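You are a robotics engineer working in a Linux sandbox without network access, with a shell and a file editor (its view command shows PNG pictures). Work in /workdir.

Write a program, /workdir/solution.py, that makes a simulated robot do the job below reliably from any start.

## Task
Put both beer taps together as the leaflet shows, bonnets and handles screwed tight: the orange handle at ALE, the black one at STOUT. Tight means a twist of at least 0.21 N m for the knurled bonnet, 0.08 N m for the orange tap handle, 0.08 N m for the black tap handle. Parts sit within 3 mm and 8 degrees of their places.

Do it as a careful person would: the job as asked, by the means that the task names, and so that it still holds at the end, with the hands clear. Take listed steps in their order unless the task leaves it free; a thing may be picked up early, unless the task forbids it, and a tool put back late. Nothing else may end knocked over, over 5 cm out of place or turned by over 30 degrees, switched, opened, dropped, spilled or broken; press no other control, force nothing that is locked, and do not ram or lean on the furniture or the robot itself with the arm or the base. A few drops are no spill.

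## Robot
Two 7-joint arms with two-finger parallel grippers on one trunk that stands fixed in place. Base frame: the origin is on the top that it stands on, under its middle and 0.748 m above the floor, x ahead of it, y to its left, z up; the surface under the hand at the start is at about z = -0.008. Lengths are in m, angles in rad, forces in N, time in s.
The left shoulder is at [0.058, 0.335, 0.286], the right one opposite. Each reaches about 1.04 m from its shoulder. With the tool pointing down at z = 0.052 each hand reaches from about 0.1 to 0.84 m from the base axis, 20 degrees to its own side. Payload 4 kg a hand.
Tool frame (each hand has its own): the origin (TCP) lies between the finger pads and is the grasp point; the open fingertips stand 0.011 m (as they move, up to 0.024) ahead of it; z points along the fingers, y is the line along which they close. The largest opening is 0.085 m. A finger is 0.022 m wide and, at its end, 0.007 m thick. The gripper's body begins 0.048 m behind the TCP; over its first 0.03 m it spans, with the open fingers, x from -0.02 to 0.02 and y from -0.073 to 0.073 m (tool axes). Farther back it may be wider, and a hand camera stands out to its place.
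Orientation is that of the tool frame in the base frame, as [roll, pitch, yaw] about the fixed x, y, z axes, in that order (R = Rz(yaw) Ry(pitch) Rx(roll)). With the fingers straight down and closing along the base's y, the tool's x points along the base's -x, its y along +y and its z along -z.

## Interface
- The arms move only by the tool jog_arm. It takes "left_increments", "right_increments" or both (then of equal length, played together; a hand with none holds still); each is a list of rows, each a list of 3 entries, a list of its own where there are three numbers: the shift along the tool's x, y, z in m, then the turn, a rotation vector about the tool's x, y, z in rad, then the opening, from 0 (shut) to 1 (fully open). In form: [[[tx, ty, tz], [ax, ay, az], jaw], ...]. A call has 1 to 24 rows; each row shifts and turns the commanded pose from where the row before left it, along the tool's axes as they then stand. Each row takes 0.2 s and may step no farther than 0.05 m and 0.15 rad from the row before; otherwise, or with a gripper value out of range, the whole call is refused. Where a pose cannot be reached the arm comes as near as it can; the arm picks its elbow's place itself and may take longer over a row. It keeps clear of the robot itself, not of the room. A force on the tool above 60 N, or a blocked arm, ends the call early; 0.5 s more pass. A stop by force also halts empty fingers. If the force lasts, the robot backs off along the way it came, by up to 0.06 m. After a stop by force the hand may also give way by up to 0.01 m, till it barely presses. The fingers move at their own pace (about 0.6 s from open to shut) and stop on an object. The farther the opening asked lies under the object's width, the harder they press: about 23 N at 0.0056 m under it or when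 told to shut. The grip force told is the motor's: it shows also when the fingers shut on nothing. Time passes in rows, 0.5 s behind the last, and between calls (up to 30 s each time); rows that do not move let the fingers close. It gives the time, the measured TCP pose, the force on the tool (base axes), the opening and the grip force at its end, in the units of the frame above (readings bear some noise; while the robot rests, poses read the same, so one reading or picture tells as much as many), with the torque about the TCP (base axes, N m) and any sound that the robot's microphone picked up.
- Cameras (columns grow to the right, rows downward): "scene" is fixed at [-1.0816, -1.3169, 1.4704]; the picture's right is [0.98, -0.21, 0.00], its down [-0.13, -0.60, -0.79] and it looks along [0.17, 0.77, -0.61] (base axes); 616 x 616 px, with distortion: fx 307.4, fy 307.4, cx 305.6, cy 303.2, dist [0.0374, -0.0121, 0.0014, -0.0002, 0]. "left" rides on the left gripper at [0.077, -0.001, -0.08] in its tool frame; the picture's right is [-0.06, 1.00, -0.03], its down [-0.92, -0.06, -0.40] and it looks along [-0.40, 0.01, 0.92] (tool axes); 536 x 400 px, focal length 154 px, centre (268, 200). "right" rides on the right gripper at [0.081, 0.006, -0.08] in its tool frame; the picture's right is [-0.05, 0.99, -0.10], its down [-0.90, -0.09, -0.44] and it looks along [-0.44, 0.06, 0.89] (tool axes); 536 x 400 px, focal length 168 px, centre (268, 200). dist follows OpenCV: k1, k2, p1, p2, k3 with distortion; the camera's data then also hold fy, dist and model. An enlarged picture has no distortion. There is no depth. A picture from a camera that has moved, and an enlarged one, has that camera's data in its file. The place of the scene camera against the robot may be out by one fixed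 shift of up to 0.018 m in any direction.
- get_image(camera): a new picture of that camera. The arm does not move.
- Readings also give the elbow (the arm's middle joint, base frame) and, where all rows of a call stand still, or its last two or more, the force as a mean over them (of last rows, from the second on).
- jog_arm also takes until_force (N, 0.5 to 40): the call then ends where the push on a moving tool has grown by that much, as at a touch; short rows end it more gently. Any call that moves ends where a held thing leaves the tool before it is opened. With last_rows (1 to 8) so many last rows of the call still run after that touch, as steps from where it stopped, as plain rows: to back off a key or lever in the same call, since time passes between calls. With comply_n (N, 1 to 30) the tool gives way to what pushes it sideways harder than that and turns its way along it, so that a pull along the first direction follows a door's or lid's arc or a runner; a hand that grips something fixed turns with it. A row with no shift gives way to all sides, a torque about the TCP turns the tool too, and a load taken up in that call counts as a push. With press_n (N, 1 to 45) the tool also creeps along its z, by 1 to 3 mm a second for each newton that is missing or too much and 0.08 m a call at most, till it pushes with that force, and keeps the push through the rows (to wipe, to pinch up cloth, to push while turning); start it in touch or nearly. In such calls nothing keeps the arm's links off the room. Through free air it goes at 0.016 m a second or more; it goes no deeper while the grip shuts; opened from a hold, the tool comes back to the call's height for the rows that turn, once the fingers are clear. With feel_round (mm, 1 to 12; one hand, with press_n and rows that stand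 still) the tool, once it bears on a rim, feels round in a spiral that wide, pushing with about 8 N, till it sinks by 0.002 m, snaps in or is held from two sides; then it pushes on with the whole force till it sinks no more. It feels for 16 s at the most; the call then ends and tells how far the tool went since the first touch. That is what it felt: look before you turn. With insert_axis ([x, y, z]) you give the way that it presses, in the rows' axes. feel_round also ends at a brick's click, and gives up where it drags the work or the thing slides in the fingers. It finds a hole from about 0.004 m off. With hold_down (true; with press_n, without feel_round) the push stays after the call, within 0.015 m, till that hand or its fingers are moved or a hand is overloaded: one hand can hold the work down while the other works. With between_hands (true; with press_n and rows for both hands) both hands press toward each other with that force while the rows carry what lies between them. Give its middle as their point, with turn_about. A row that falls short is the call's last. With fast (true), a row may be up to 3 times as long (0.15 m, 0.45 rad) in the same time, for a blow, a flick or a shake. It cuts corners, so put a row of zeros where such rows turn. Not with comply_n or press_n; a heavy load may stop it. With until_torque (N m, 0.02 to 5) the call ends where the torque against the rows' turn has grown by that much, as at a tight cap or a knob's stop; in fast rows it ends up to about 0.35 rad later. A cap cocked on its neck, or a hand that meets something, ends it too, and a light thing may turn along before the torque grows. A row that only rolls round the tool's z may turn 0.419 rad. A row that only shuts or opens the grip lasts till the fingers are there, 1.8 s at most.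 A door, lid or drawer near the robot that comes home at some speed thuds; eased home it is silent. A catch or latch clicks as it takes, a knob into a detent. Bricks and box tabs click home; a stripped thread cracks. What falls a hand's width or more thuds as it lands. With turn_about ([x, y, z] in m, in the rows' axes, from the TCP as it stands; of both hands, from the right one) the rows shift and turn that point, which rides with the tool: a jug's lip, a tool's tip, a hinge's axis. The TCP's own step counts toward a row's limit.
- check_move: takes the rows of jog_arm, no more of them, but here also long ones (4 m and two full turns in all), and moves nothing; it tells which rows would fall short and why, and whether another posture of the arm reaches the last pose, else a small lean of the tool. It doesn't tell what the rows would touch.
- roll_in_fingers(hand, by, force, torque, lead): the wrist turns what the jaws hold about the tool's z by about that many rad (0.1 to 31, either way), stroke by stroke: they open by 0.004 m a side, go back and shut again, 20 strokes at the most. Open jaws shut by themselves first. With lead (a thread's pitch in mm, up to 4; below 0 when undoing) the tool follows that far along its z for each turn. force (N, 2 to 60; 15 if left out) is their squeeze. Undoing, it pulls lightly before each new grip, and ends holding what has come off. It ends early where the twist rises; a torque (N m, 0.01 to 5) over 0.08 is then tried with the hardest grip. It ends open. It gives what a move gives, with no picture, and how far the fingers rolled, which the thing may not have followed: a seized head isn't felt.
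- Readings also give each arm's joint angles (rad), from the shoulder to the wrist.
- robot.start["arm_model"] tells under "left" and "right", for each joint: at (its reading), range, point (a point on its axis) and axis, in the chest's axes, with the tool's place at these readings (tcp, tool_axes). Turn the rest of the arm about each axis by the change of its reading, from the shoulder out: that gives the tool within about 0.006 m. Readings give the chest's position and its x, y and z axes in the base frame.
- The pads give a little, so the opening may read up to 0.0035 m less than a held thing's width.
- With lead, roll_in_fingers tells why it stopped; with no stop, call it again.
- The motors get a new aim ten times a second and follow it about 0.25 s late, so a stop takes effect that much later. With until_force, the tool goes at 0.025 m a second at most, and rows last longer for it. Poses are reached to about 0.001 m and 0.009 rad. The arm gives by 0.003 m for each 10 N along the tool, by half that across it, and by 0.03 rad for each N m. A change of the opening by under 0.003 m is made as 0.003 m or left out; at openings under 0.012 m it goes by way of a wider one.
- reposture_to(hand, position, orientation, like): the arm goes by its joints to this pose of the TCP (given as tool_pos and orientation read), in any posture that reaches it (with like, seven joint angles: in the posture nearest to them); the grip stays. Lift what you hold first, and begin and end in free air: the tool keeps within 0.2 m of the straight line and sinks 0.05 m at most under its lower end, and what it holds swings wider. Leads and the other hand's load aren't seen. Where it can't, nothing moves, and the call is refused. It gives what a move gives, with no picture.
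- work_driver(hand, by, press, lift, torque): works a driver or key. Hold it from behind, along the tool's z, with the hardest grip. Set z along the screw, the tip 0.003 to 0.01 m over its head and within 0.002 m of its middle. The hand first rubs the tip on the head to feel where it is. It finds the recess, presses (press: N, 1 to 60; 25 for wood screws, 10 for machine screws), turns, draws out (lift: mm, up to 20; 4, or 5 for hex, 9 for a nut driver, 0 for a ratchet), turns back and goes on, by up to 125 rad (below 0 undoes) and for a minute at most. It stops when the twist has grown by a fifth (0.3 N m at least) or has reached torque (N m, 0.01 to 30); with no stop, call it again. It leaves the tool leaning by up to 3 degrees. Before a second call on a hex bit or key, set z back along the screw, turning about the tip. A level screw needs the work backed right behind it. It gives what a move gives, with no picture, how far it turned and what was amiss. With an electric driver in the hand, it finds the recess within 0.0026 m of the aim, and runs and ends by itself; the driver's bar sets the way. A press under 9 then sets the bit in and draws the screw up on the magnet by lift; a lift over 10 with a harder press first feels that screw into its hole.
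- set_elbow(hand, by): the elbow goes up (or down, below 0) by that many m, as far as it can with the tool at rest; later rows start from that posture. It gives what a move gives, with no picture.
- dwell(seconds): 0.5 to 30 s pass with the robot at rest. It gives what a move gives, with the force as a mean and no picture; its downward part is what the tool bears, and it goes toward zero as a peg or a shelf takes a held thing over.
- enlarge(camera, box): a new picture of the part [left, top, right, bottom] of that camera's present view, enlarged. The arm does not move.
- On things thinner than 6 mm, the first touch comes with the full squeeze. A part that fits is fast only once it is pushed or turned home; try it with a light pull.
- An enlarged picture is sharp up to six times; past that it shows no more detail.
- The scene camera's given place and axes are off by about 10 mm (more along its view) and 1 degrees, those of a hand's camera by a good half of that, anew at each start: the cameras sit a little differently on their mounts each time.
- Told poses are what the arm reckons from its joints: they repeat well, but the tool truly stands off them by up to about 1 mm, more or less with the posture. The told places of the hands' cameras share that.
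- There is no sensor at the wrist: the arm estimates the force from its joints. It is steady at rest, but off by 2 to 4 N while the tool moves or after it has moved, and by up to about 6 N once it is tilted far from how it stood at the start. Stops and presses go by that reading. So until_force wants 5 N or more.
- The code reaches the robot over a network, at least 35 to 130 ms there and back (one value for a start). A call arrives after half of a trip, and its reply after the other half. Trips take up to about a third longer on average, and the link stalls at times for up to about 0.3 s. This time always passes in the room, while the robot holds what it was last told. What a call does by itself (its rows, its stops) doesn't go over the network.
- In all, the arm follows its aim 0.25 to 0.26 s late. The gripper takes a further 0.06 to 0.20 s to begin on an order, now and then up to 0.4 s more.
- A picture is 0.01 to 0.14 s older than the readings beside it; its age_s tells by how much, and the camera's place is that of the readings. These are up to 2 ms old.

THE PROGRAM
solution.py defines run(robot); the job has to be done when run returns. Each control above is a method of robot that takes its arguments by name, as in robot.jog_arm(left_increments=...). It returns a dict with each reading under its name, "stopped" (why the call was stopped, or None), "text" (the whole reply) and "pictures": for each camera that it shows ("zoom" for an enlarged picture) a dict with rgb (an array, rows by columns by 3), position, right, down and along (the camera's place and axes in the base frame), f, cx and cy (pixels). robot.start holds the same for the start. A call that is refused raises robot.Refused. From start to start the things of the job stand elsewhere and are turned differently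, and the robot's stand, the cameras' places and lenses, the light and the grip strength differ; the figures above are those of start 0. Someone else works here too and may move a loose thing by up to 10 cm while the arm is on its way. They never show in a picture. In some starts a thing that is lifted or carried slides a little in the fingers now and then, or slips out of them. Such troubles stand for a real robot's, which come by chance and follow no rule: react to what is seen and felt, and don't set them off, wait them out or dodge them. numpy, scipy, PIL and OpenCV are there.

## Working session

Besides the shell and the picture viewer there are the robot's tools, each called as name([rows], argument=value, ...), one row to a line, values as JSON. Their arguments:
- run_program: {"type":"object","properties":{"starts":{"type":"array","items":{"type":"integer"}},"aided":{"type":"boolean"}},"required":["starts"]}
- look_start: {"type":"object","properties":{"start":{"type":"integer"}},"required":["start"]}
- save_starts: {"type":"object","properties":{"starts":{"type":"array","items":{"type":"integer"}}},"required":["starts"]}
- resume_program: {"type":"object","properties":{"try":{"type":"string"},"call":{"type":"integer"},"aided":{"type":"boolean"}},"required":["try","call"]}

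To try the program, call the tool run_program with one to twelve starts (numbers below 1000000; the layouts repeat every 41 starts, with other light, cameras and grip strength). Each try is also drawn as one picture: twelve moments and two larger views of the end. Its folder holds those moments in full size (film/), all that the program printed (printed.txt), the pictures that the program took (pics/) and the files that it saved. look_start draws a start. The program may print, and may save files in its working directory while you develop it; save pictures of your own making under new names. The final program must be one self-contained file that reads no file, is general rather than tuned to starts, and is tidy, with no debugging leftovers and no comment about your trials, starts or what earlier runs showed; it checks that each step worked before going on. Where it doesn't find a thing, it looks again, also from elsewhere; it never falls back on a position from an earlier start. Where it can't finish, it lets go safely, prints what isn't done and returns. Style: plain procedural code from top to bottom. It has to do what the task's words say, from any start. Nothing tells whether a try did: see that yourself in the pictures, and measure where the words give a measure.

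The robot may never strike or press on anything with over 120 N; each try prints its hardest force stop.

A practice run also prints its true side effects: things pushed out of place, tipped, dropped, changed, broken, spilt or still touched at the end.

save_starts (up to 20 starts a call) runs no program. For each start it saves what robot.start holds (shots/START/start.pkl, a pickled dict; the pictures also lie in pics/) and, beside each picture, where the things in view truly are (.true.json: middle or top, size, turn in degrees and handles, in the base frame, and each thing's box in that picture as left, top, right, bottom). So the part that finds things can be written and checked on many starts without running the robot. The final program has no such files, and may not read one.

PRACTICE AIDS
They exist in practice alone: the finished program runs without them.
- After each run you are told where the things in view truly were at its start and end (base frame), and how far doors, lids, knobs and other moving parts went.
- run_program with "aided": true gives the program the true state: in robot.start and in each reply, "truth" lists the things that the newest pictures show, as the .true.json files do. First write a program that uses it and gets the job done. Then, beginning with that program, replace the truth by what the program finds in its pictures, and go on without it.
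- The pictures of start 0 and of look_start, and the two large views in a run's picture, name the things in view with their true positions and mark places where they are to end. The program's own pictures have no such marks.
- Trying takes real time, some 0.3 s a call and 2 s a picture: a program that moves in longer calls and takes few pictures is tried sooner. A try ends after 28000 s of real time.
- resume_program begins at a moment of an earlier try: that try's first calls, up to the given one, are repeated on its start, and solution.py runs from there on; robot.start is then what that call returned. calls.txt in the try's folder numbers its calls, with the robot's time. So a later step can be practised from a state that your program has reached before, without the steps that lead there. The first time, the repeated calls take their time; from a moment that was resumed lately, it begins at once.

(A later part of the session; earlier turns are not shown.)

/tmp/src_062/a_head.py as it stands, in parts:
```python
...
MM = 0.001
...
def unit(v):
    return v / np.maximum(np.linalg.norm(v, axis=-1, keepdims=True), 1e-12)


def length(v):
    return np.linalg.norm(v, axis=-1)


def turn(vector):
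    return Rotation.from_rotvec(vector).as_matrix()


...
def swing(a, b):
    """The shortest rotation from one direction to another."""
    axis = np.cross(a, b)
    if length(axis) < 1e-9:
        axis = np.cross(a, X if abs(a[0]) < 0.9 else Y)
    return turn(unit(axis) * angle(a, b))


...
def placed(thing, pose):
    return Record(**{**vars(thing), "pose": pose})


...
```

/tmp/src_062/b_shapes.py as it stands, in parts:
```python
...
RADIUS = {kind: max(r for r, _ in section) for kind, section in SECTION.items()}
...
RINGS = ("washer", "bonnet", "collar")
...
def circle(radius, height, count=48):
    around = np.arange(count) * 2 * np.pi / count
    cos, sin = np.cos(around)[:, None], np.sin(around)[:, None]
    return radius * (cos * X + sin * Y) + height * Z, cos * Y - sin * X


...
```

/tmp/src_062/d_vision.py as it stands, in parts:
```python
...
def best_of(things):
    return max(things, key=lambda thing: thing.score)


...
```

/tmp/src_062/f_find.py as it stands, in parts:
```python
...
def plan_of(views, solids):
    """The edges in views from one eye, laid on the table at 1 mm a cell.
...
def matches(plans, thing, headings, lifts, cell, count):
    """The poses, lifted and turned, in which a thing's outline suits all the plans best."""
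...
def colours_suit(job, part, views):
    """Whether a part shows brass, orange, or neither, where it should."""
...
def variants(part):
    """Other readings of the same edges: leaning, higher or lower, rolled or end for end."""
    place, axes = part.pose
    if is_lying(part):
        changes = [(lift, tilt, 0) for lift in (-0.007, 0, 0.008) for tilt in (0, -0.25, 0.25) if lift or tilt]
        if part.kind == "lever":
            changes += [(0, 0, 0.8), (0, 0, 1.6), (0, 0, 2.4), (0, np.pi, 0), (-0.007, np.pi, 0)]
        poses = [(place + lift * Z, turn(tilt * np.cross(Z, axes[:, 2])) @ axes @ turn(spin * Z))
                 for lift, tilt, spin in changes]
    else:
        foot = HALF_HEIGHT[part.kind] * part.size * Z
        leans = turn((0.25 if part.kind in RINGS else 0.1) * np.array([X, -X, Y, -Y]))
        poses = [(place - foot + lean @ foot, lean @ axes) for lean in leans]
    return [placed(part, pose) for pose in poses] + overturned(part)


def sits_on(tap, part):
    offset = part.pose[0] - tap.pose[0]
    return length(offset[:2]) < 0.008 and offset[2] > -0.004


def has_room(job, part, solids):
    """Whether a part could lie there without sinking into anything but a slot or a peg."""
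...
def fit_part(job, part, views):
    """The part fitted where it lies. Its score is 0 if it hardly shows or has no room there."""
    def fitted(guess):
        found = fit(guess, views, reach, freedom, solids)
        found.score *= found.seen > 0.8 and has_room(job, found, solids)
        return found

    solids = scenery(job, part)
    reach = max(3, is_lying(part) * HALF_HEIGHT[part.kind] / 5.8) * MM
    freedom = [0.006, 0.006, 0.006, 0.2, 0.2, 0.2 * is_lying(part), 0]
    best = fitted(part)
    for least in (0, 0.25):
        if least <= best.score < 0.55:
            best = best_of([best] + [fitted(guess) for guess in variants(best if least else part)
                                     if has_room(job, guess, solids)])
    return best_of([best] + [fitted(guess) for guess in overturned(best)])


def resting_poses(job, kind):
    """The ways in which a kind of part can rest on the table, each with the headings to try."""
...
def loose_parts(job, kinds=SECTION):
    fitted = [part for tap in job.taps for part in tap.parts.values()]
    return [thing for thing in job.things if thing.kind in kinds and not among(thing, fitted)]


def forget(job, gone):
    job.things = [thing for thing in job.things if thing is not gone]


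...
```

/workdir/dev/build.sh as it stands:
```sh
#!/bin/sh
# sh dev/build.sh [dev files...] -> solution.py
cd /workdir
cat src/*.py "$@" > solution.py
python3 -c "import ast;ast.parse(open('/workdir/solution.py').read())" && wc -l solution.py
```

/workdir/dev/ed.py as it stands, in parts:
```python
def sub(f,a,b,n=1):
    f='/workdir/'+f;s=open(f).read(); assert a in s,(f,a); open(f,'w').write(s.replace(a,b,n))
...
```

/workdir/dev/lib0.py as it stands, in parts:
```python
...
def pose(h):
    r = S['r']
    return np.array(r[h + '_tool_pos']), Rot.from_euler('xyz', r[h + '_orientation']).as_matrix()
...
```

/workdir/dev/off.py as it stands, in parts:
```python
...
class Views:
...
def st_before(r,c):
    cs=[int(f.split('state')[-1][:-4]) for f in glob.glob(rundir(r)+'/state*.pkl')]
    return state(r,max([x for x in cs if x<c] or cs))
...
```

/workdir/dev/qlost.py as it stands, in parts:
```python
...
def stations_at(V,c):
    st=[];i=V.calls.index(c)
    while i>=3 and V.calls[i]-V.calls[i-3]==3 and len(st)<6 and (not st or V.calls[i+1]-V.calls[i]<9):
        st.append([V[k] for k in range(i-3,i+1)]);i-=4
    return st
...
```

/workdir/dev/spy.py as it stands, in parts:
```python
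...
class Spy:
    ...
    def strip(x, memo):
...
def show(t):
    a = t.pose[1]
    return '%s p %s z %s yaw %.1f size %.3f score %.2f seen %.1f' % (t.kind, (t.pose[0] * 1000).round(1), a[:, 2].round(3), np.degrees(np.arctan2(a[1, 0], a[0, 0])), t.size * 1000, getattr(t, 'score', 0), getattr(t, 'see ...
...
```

View /workdir/v.png

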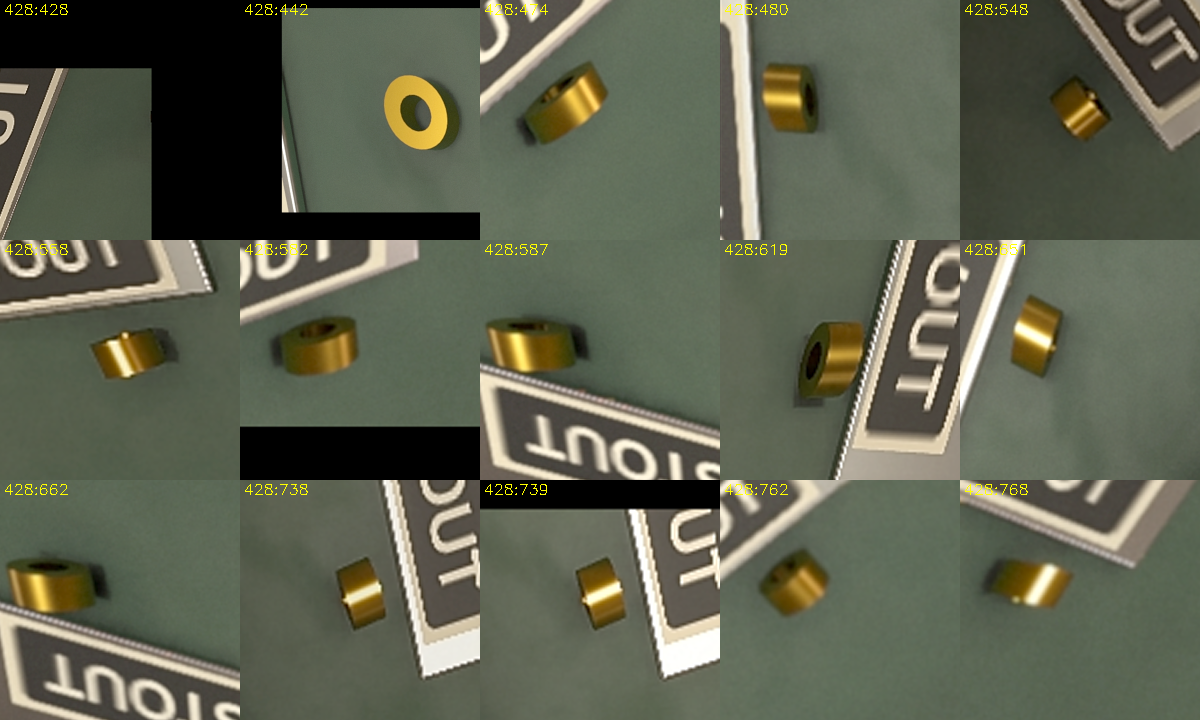

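```bash
cd /workdir; cd dev && cat > /tmp/q.py <<'E'
import sys; sys.path.insert(0,'/workdir/dev')
from qlost import *
T=np.array([233.7,-64.2,3.7])*MM
r='062_start428';V=Views(r)
for c,n in ((442,3),(513,6),(542,3),(615,3),(723,6),(764,3)):
    job=st_before(r,c);job.wanted='collar'
    for p in loose_parts(job,['collar']): forget(job,p)
    st=stations_at(V,c)[:n];views=sum(st,[]);plans=[plan_of(v,job.fixed) for v in st]
    for way in resting_poses(job,'collar'):
        g=matches(plans,*way,np.arange(0,0.024,0.003),2,60)
        g.sort(key=lambda guess: not colours_suit(job, guess, views))
        for k,x in enumerate(g):
            if length(x.pose[0]-T)<.025: print(c,k,(x.pose[0]*1000).round(0),x.pose[1][:,2].round(2),'->',show(fit_part(job,x,views))[9:])
    t=Record(kind='collar',size=job.size,pose=(T,swing(Z,unit(np.array([-.992,-.125,0])))))
    print('   true',show(fit_part(job,t,views)),colours_suit(job,t,views))
E
python3 /tmp/q.py
```

```text
442 1 [233. -64.   2.] [0. 0. 1.] -> [234.3 -64.    0.9] z [ 0.187 -0.005  0.982] yaw 0.1 size 0.960 score 0.26 seen 3.3
442 2 [233. -66.   5.] [ 0. -1.  0.] -> [233.4 -67.7  11.9] z [ 0.08  -0.995  0.06 ] yaw 4.6 size 0.960 score 0.31 seen 3.5
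   true collar p [233.6 -64.    3. ] z [-0.993 -0.12   0.007] yaw -80.2 size 0.960 score 0.53 seen 3.2 True
513 0 [232. -63.   5.] [0. 0. 1.] -> [230.9 -64.1   2.4] z [0.102 0.32  0.942] yaw 0.4 size 0.960 score 0.30 seen 3.0
513 8 [234. -65.   8.] [-0.96 -0.28  0.  ] -> [233.7 -63.3   4.9] z [-0.99  -0.137  0.017] yaw -82.1 size 0.960 score 0.54 seen 3.0
   true collar p [233.7 -63.3   5. ] z [-0.991 -0.135  0.018] yaw -73.6 size 0.960 score 0.53 seen 3.0 True
542 0 [233. -63.   5.] [0. 0. 1.] -> [233.4 -63.7   3. ] z [ 0.098 -0.024  0.995] yaw 0.2 size 0.960 score 0.23 seen 3.0
542 2 [233. -59.   5.] [-0.96 -0.28  0.  ] -> [233.  -61.9   4. ] z [-0.985 -0.167  0.038] yaw -80.4 size 0.960 score 0.35 seen 3.1
   true collar p [233.5 -64.2   3.3] z [-0.991 -0.13   0.016] yaw -74.8 size 0.960 score 0.54 seen 3.0 True
615 0 [235. -62.   2.] [0. 0. 1.] -> [235.3 -62.6   2.4] z [-0.206 -0.176  0.963] yaw 0.1 size 0.960 score 0.24 seen 3.0
615 2 [235. -60.   5.] [ 0. -1.  0.] -> [236.1 -61.1  11.2] z [ 0.001 -0.98   0.198] yaw 0.0 size 0.960 score 0.28 seen 3.0
   true collar p [233.9 -64.1   3.8] z [-0.989 -0.145 -0.014] yaw -88.3 size 0.960 score 0.54 seen 3.0 True
723 0 [233. -64.   5.] [0. 0. 1.] -> [233.5 -63.9   2.7] z [0.386 0.105 0.916] yaw -2.5 size 0.960 score 0.27 seen 6.0
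723 3 [235. -64.   8.] [ 0.39 -0.92  0.  ] -> [235.4 -63.5  16.8] z [ 0.409 -0.911  0.058] yaw 24.2 size 0.960 score 0.22 seen 6.0
   true collar p [233.4 -63.9   3.6] z [-0.992 -0.123  0.032] yaw -69.0 size 0.960 score 0.50 seen 6.0 True
764 0 [236. -64.   2.] [0. 0. 1.] -> [235.  -63.5   2.4] z [-0.057 -0.059  0.997] yaw -0.1 size 0.960 score 0.27 seen 2.0
764 2 [234. -60.   5.] [-0.26  0.97  0.  ] -> [234.  -60.4  11.5] z [-0.116  0.973  0.202] yaw -172.8 size 0.960 score 0.32 seen 2.1
   true collar p [233.9 -63.9   3.9] z [-0.993 -0.121 -0.001] yaw -83.7 size 0.960 score 0.65 seen 2.0 True
```

```bash
cd /workdir && python3 - <<'E'
import sys; sys.path.insert(0,'dev')
from ed import *
sub('src/f_find.py','''def sits_on(tap, part):''','''def on_edge(job, part):
    """A ring in about the same place, standing on its edge and facing six ways; nothing for other parts."""
    place = np.append(part.pose[0][:2], max(part.pose[0][2], job.table + RADIUS[part.kind] * part.size))
    return [placed(part, (place, swing(Z, way))) for way in circle(1, 0, 12)[0][:6] if part.kind in RINGS]


def sits_on(tap, part):''')
sub('src/f_find.py','''            best = best_of([best] + [fitted(guess) for guess in variants(best if least else part)
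                                     if has_room(job, guess, solids)])
''','''            guesses = variants(best) if least else variants(part) + on_edge(job, part)
            best = best_of([best] + [fitted(guess) for guess in guesses if has_room(job, guess, solids)])
''')
E
cd dev; sh par.sh qlost.py 062_start428 collar 233.7 -64 4 430 790; cat qsurvey.py; cat qfind.py | head -40
```

```text
062_start428 442 3 24s 0.66/1.2 *0.44/3.2 0.26/1.8 0.00/1.3 0.17/2.0c 0.18/2.0 0.00/0.5 0.38/4.1 0.25/3.9 *0.52/3.2 0.31/1.5 0.47/1.0 0.46/1.0 0.48/0.9 ['collar p [444.9 207.3   0.5] z [0.003 0.04  0.999] yaw -0.1 size 0.960 score 0.66 seen 1.2']
062_start428 542 3 32s *0.43/3.0 0.00/1.8 0.00/1.0 0.37/5.2c 0.25/3.9 0.00/0.7 0.00/2.3 0.13/2.5 0.34/8.8 *0.32/3.2 0.00/0.4 0.21/2.4 0.31/3.2 0.18/2.8 ['collar p [233.5 -63.8   3.8] z [ 0.999  0.048 -0.016] yaw 96.5 size 0.960 score 0.43 seen 3.0']
062_start428 615 3 20s *0.48/3.0 0.00/1.8 0.00/0.9 0.00/0.4 0.21/3.8 0.00/1.1 0.00/1.3 0.43/7.6 0.15/1.8c *0.35/3.0 0.26/0.9 0.21/1.2 0.21/0.9 0.22/2.6 ['collar p [233.6 -63.8   4.2] z [ 0.997  0.07  -0.039] yaw 96.6 size 0.960 score 0.48 seen 3.0']
062_start428 681 3 21s 0.00/2.3 0.00/3.7 0.00/3.0 0.00/2.2 0.00/2.7 0.00/3.0 0.00/0.3 0.43/7.8 0.00/0.0 0.00/0.0 0.00/0.3 0.17/3.8 0.22/4.2 0.21/3.6 ['collar p [439.1 265.3  13.9] z [-0.934  0.148 -0.327] yaw -98.7 size 0.960 score 0.43 seen 7.8']
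062_start428 764 3 26s *0.27/2.0 0.31/1.8 0.00/1.0 0.00/2.4 0.36/2.3 0.00/2.4 0.25/1.8 0.44/3.2 0.34/3.9 *0.43/2.0 0.41/6.8 0.25/1.0 0.26/1.0 0.00/0.5 ['collar p [253.4  69.8  11.7] z [ 0.009 -0.992  0.123] yaw 0.5 size 0.960 score 0.44 seen 3.2']
062_start428 513 6 31s *0.47/3.0 0.00/2.4 0.32/1.5 0.34/1.6 0.32/1.5 0.33/1.5 0.00/0.3 0.43/3.8 0.33/3.3 0.35/1.4 0.34/1.4 0.34/1.4 0.34/1.4 0.15/0.9c ['collar p [233.8 -63.2   5. ] z [ 0.999  0.035 -0.041] yaw 97.9 size 0.960 score 0.47 seen 3.0']
062_start428 585 6 19s *0.48/2.8 0.00/1.7 0.00/2.0 0.58/1.0 0.57/1.0 0.56/1.0 0.56/1.0 ['collar p [253.6  67.3  12.4] z [-0.007  0.946 -0.324] yaw -1.7 size 0.960 score 0.58 seen 1.0']
062_start428 657 6 16s 0.00/1.1 *0.45/1.0 *0.56/1.0 ['collar p [232.6 -62.9   3.3] z [ 0.998  0.046 -0.05 ] yaw 101.6 size 0.960 score 0.56 seen 1.0']
062_start428 723 6 49s *0.48/6.0 0.00/2.3 0.00/2.2 0.00/2.2 0.28/4.0c 0.34/4.3 0.31/4.2 0.40/2.7 0.42/3.8 0.24/4.0 *0.50/6.0 0.30/4.5 0.30/4.6 0.31/4.2 ['collar p [233.4 -63.9   3.7] z [ 0.992  0.123 -0.034] yaw -179.0 size 0.960 score 0.50 seen 6.0']
062_start428 782 3 34s *0.62/3.0 0.32/2.5c 0.24/1.6 ['collar p [233.7 -63.8   4.7] z [ 0.998  0.065 -0.018] yaw 95.3 size 0.960 score 0.62 seen 3.0']
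# find_parts on the first survey of full runs, against the layouts' truth
from off import *
R=[os.path.basename(d) for a in sys.argv[2:] for d in sorted(glob.glob('/workdir/runs/%s*'%a))]
for r in R[int(sys.argv[1])::2]:
    c=min(int(f.split('state')[-1][:-4]) for f in glob.glob(rundir(r)+'/state*.pkl'));job=state(r,c);V=Views(r)
    g={}
    for i,d in enumerate(V.V):
        if d['call']<=c: g.setdefault(tuple(d['tool'][0].round(3)),[]).append(i)
    st=[];idx=[i for i,d in enumerate(V.V) if d['call']<=c]
    for i in idx:
        if st and V.calls[i]==V.calls[st[-1][-1]]+1: st[-1].append(i)
        else: st.append([i])
    st=[[V[i] for i in s] for s in st if len(s)==4]
    old=job.things;job.things=[];job.empty_places=[];job.wanted=None;t0=time.time()
    find_parts(job,st);o=[]
    for p in job.things:
        if p.kind=='board': continue
        q=min([q for q in old if q.kind==p.kind] or old,key=lambda q:length(q.pose[0]-p.pose[0]));d=1000*length(q.pose[0]-p.pose[0]);a=np.degrees(angle(q.pose[1][:,2],p.pose[1][:,2]))
        o.append('%s%.2f'%(p.kind[:2],p.score)+(' <d%.0f a%.0f was %.2f p %s>'%(d,a,q.score,(p.pose[0]*1000).round()) if d>2 or a>4 else ''))
    print(r,len(job.things),'%.0fs'%(time.time()-t0),' '.join(o).replace('0.','.'),flush=True)
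from off import *
for r in RUNS[int(sys.argv[1])::2]:
    V,job,T=dataset(r)
    job.size=size=job.things[0].size;job.table=tz=job.things[0].pose[0][2]-PLATE*size
    job.stand,job.leaflet=job.things
    job.fixed=ROBOT_BODY+solids_of(job.stand)+solids_of(job.leaflet);job.things=[];job.taps=[];job.empty_places=[];job.wanted=None
    t0=time.time()
    find_parts(job,[[V.at(c) for c in cs] for cs in job.stations[1:]])
    o=[];t1=time.time()
    for p in job.things:
        if p.kind=='board': continue
        t,calls=min(job.close,key=lambda c:length(p.pose[0]-c[0]['centre']))
        f=fit_part(job,p,[V.at(c) for c in calls])
        o.append('%s%s %.2f>%.2f e%.1f t%.0f'%(p.kind[:2],'' if p.kind.split()[0] in t['name'] else '!!!',p.score,f.score,1000*length(f.pose[0]-t['centre']),np.degrees(angle(f.pose[1][:,2],Z))-t['tilt']))
        p.pose=f.pose
    print(r[9:],len(job.things),round(t1-t0),'|'.join(o).replace('0.','.'))
    pickle.dump(job,open('/workdir/dev/map_%s.pkl'%r[9:],'wb'))
```

```bash
cd /workdir && python3 - <<'E'
import sys; sys.path.insert(0,'dev')
from ed import *
sub('src/f_find.py','''                 for lift, tilt, spin in changes]
''','''                 for lift, tilt, spin in changes]
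        poses += [(place, turn(veer * Z) @ axes) for veer in (-0.15, 0.15) if part.kind in RINGS]
''')
sub('src/f_find.py','leaning, higher or lower, rolled or end for end.','leaning, higher or lower, turned, rolled or end for end.')
E
cd dev; sh par.sh qlost.py 062_start428 collar 233.7 -64 4 500 790 | sed -E 's/ [0-9]\.[0-9]+\/[0-9.]+c?//g'; sh par.sh qsurvey.py 062 055
```

```text
062_start428 513 6 33s *0.54/3.0 ['collar p [233.7 -63.3   4.9] z [ 0.988  0.152 -0.013] yaw 104.2 size 0.960 score 0.54 seen 3.0']
062_start428 585 6 21s *0.54/2.9 ['collar p [252.3  67.1  15.4] z [ 0.073  0.912 -0.404] yaw -12.2 size 0.960 score 0.58 seen 1.0']
062_start428 657 6 16s *0.45/1.0 *0.61/1.0 ['collar p [232.3 -62.9   2.8] z [ 0.985  0.169 -0.02 ] yaw 106.7 size 0.960 score 0.61 seen 1.0']
062_start428 723 6 53s *0.49/6.0 *0.50/6.0 ['collar p [233.4 -63.9   3.7] z [ 0.992  0.123 -0.034] yaw -179.0 size 0.960 score 0.50 seen 6.0']
062_start428 782 3 35s *0.65/3.0 ['collar p [233.8 -64.    4.6] z [ 0.987  0.157 -0.016] yaw 103.7 size 0.960 score 0.65 seen 3.0']
062_start428 542 3 35s *0.53/3.0 *0.32/3.2 ['collar p [233.4 -64.1   3.4] z [ 0.989  0.147 -0.02 ] yaw -97.1 size 0.960 score 0.53 seen 3.0']
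062_start428 615 3 24s *0.53/3.0 *0.36/3.0 ['collar p [233.9 -64.    3.9] z [0.986 0.166 0.014] yaw 98.2 size 0.960 score 0.53 seen 3.0']
062_start428 681 3 24s ['collar p [439.1 265.3  13.9] z [-0.934  0.148 -0.327] yaw -98.7 size 0.960 score 0.43 seen 7.8']
062_start428 764 3 28s *0.27/2.0 *0.43/2.0 ['collar p [253.3  69.8  11.8] z [ 0.007 -0.993  0.121] yaw 0.4 size 0.960 score 0.45 seen 3.2']
Still running in the background as job /tmp/bash_jobs.1000/9eac3f760ea9 (pid 17933).
```

```bash
tail -n +10 /tmp/bash_jobs.1000/9eac3f760ea9/stdout; cd /workdir
```

```text
062_start410 12 35s or.65 bl.64 le.69 le.55 wa.83 wa.80 co.80 co.78 bo.70 bo.69
062_start426 12 34s or.65 bl.61 le.63 le.61 wa.80 wa.74 co.78 co.75 bo.72 bo.63
062_start428 12 40s or.67 bl.61 le.66 le.62 wa.84 wa.82 co.77 co.68 bo.70 bo.65
062_start432 12 38s or.69 <d145 a87 was .63 p [ 377. -443.    7.]> bl.59 le.67 le.63 wa.87 wa.82 co.80 co.79 bo.70 bo.57
062_start434 12 36s or.61 bl.58 le.59 le.58 wa.82 wa.73 co.78 co.69 bo.76 bo.59
062_start436 12 40s or.56 bl.60 le.60 le.59 wa.82 wa.76 co.78 co.76 bo.71 bo.64
055_start330 12 43s or.69 bl.67 le.68 le.64 wa.86 wa.81 co.83 co.76 bo.75 bo.52
055_start338 12 62s or.59 bl.57 le.60 le.60 wa.79 wa.75 co.75 co.75 bo.74 bo.65
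055_start348 12 35s or.67 bl.67 le.68 le.62 wa.81 wa.79 co.85 co.70 bo.77 bo.75
055_start358 12 47s or.61 bl.56 le.64 le.61 wa.76 wa.69 co.76 co.70 bo.53 bo.46
055_start367 12 32s or.61 bl.66 le.62 le.60 wa.80 wa.79 co.79 co.78 bo.67 bo.62
055_start379 12 50s or.63 bl.62 le.66 le.62 wa.82 wa.80 co.80 co.79 bo.78 bo.72
062_start425 12 39s or.70 bl.64 le.62 le.59 wa.80 wa.77 co.72 co.61 <d271 a2 was .72 p [34. 296.  17.]> bo.72 bo.72
062_start427 12 41s or.64 bl.59 le.61 le.61 wa.77 wa.77 co.80 co.69 bo.71 bo.67
062_start431 11 54s bl.66 le.65 le.60 wa.83 wa.77 co.83 co.76 bo.83 bo.75
062_start433 12 37s or.68 bl.66 le.67 le.64 wa.83 wa.80 co.86 co.81 bo.82 bo.68
062_start435 12 40s or.72 bl.69 le.67 le.67 wa.89 wa.77 co.86 co.83 bo.83 bo.75
062_start437 12 32s or.70 bl.59 le.66 le.65 wa.90 wa.83 co.79 co.75 bo.74 bo.68
055_start336 11 75s or.70 bl.57 le.73 le.66 wa.90 wa.80 co.83 bo.72 bo.70
055_start347 12 38s or.65 bl.64 le.67 le.61 wa.82 wa.74 co.90 co.87 bo.79 bo.78
055_start357 11 67s or.60 bl.59 le.60 le.52 wa.79 wa.76 co.78 bo.70 bo.62
055_start360 12 41s or.62 bl.61 le.66 le.55 wa.79 wa.74 co.78 co.71 bo.62 bo.58
055_start368 12 43s or.61 bl.63 le.72 le.60 wa.91 wa.78 co.83 co.76 bo.75 bo.68
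055_start409 12 46s or.61 bl.64 le.67 le.66 wa.90 wa.81 co.82 co.81 bo.77 bo.69
```

```bash
cd /workdir && grep -E "find_parts|^ +orange handle|INSTALL" runs/062_start432/log.txt | cut -c1-150; grep -m1 -A13 find_parts runs/062_start432/log.txt | cut -c1-130; echo; grep -hE "^ +(orange|black) handle" runs/05[56]*/log.txt runs/062*/log.txt | python3 -c "
import sys,re
S=set()
for l in sys.stdin:
    p=[float(x) for x in re.search(r'p \[(.*?)\]',l).group(1).split()];z=[float(x) for x in re.search(r'z \[(.*?)\]',l).group(1).split()]
    if abs(z[2])>.7 and p[2]<120: S.add(l.strip())
print('\n'.join(S))"
```

```text
[106 140 cpu59] > find_parts  [6] -> None 
[106 140 cpu59] CHECKPOINT 106 INSTALL ALE lever
[136 212 cpu61] CHECKPOINT 136 INSTALL STOUT lever
[165 253 cpu65] CHECKPOINT 165 INSTALL ALE washer
[194 291 cpu68] CHECKPOINT 194 INSTALL STOUT washer
[222 327 cpu70] CHECKPOINT 222 INSTALL ALE bonnet
[284 484 cpu75] CHECKPOINT 284 INSTALL STOUT bonnet
[322 527 cpu103] > find_parts  [3] -> None 
[368 599 cpu174] > find_parts  [3] -> None 
[419 692 cpu258] > find_parts  [3] -> None 
[475 889 cpu271] CHECKPOINT 475 INSTALL ALE collar
[504 933 cpu277] CHECKPOINT 504 INSTALL STOUT collar
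[539 987 cpu282] CHECKPOINT 539 INSTALL ALE orange handle
[580 1020 cpu305] > find_parts  [6] -> None 
      orange handle p [ 377.9 -443.3    6.4] z [-0.991  0.129  0.045] yaw -97.4 size 1.037 score 0.70 seen 2.2
[655 1269 cpu313] CHECKPOINT 655 INSTALL STOUT black handle
[727 1366 cpu334] > find_parts  [3] -> None 
      orange handle p [316.4  69.  161.4] z [-0.002  0.004  1.   ] yaw -1.8 size 1.037 score 0.58 seen 2.0
[106 140 cpu59] > find_parts  [6] -> None 
      board p [ 373.4 -248.7   11. ] z [-0. -0.  1.] yaw 103.2 size 1.037 score 1.39 seen 3.9
      board p [220.1 293.2  10.9] z [-0.  0.  1.] yaw 119.9 size 1.037 score 1.38 seen 3.2
      black handle p [410.6 130.6   4.1] z [-0.129 -0.991  0.031] yaw -7.4 size 1.037 score 0.59 seen 3.4
      lever p [216.3 237.3  30.5] z [0.001 0.003 1.   ] yaw -150.1 size 1.037 score 0.67 seen 2.3
      lever p [ 354.2 -301.2   30. ] z [-0.003  0.006  1.   ] yaw -166.7 size 1.037 score 0.63 seen 3.1
      washer p [ 416.9 -296.8   22.3] z [-0.008 -0.018  1.   ] yaw -166.8 size 1.037 score 0.87 seen 4.8
      washer p [275.5 259.4  22. ] z [-0.006 -0.002  1.   ] yaw -150.1 size 1.037 score 0.82 seen 3.0
      collar p [ 208.  -240.9   -2.3] z [ 0.018 -0.061  0.998] yaw 0.0 size 1.037 score 0.80 seen 4.5
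      collar p [273.5 -17.1   2.3] z [ 0.006 -0.023  1.   ] yaw -0.0 size 1.037 score 0.79 seen 5.6
      bonnet p [ 213.6 -192.2    1.9] z [0.002 0.    1.   ] yaw 0.0 size 1.037 score 0.70 seen 3.9
      bonnet p [ 396.6 -255.2   20.5] z [ 0.022 -0.004  1.   ] yaw -0.0 size 1.037 score 0.57 seen 4.3
[106 140 cpu59] CHECKPOINT 106 INSTALL ALE lever
[106 140 cpu59] > plan_pick  -> right <lever p [ 354.2 -301.2   30. ] z [-0.003  0.006  1.   ] yaw -166.7 size 1.037 score 0.63 se

black handle p [320.  112.8  66.5] z [-0.001  0.006  1.   ] yaw 45.0 size 0.931 score 0.62 seen 3.3
black handle p [321.3 113.1  67.1] z [-0.006  0.004  1.   ] yaw 45.0 size 0.933 score 0.57 seen 3.0
orange handle p [ 324.4 -307.    63.7] z [ 0.003 -0.001  1.   ] yaw 135.0 size 1.028 score 0.61 seen 2.6
orange handle p [ 325.6 -307.1   64.2] z [-0.001 -0.     1.   ] yaw 135.0 size 1.029 score 0.61 seen 2.9
```

```bash
cd /workdir && sh dev/build.sh && awk 'length>120{print FILENAME":"FNR}' solution.py; python3 - <<'E'
import ast,re
s=open('/workdir/solution.py').read();t=ast.parse(s)
names=[n.name for n in t.body if isinstance(n,ast.FunctionDef)]+[x.id for n in t.body if isinstance(n,ast.Assign) for g in n.targets for x in ast.walk(g) if isinstance(x,ast.Name)]+[(a.asname or a.name) for n in t.body if isinstance(n,(ast.Import,ast.ImportFrom)) for a in n.names]
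print('unused',[n for n in names if len(re.findall(r'\b%s\b'%n,s))<2],'dups',{n for n in names if names.count(n)>1})
import builtins
for f in [n for n in t.body if isinstance(n,ast.FunctionDef)]:
    st={x.id for x in ast.walk(f) if isinstance(x,ast.Name) and isinstance(x.ctx,ast.Store)}|{a.arg for x in ast.walk(f) if isinstance(x,ast.arguments) for a in x.args+[y for y in (x.vararg,x.kwarg) if y]}|{x.name for x in ast.walk(f) if isinstance(x,(ast.FunctionDef,ast.ExceptHandler)) and x is not f and x.name}
    ld={x.id for x in ast.walk(f) if isinstance(x,ast.Name) and isinstance(x.ctx,ast.Load)}
    if st-ld-{'_'}: print(f.name,'unused',st-ld-{'_'})
    if ld-st-set(names)-set(dir(builtins)): print(f.name,'undefined',ld-st-set(names)-set(dir(builtins)))
print(re.findall(r'.*(?:open\(|truth|pickle|start \d|TODO|debug).*',s))
E
rm -rf /tmp/src_063; cp -r src /tmp/src_063
```

```text
2101 solution.py
unused ['run'] dups set()
[]
```

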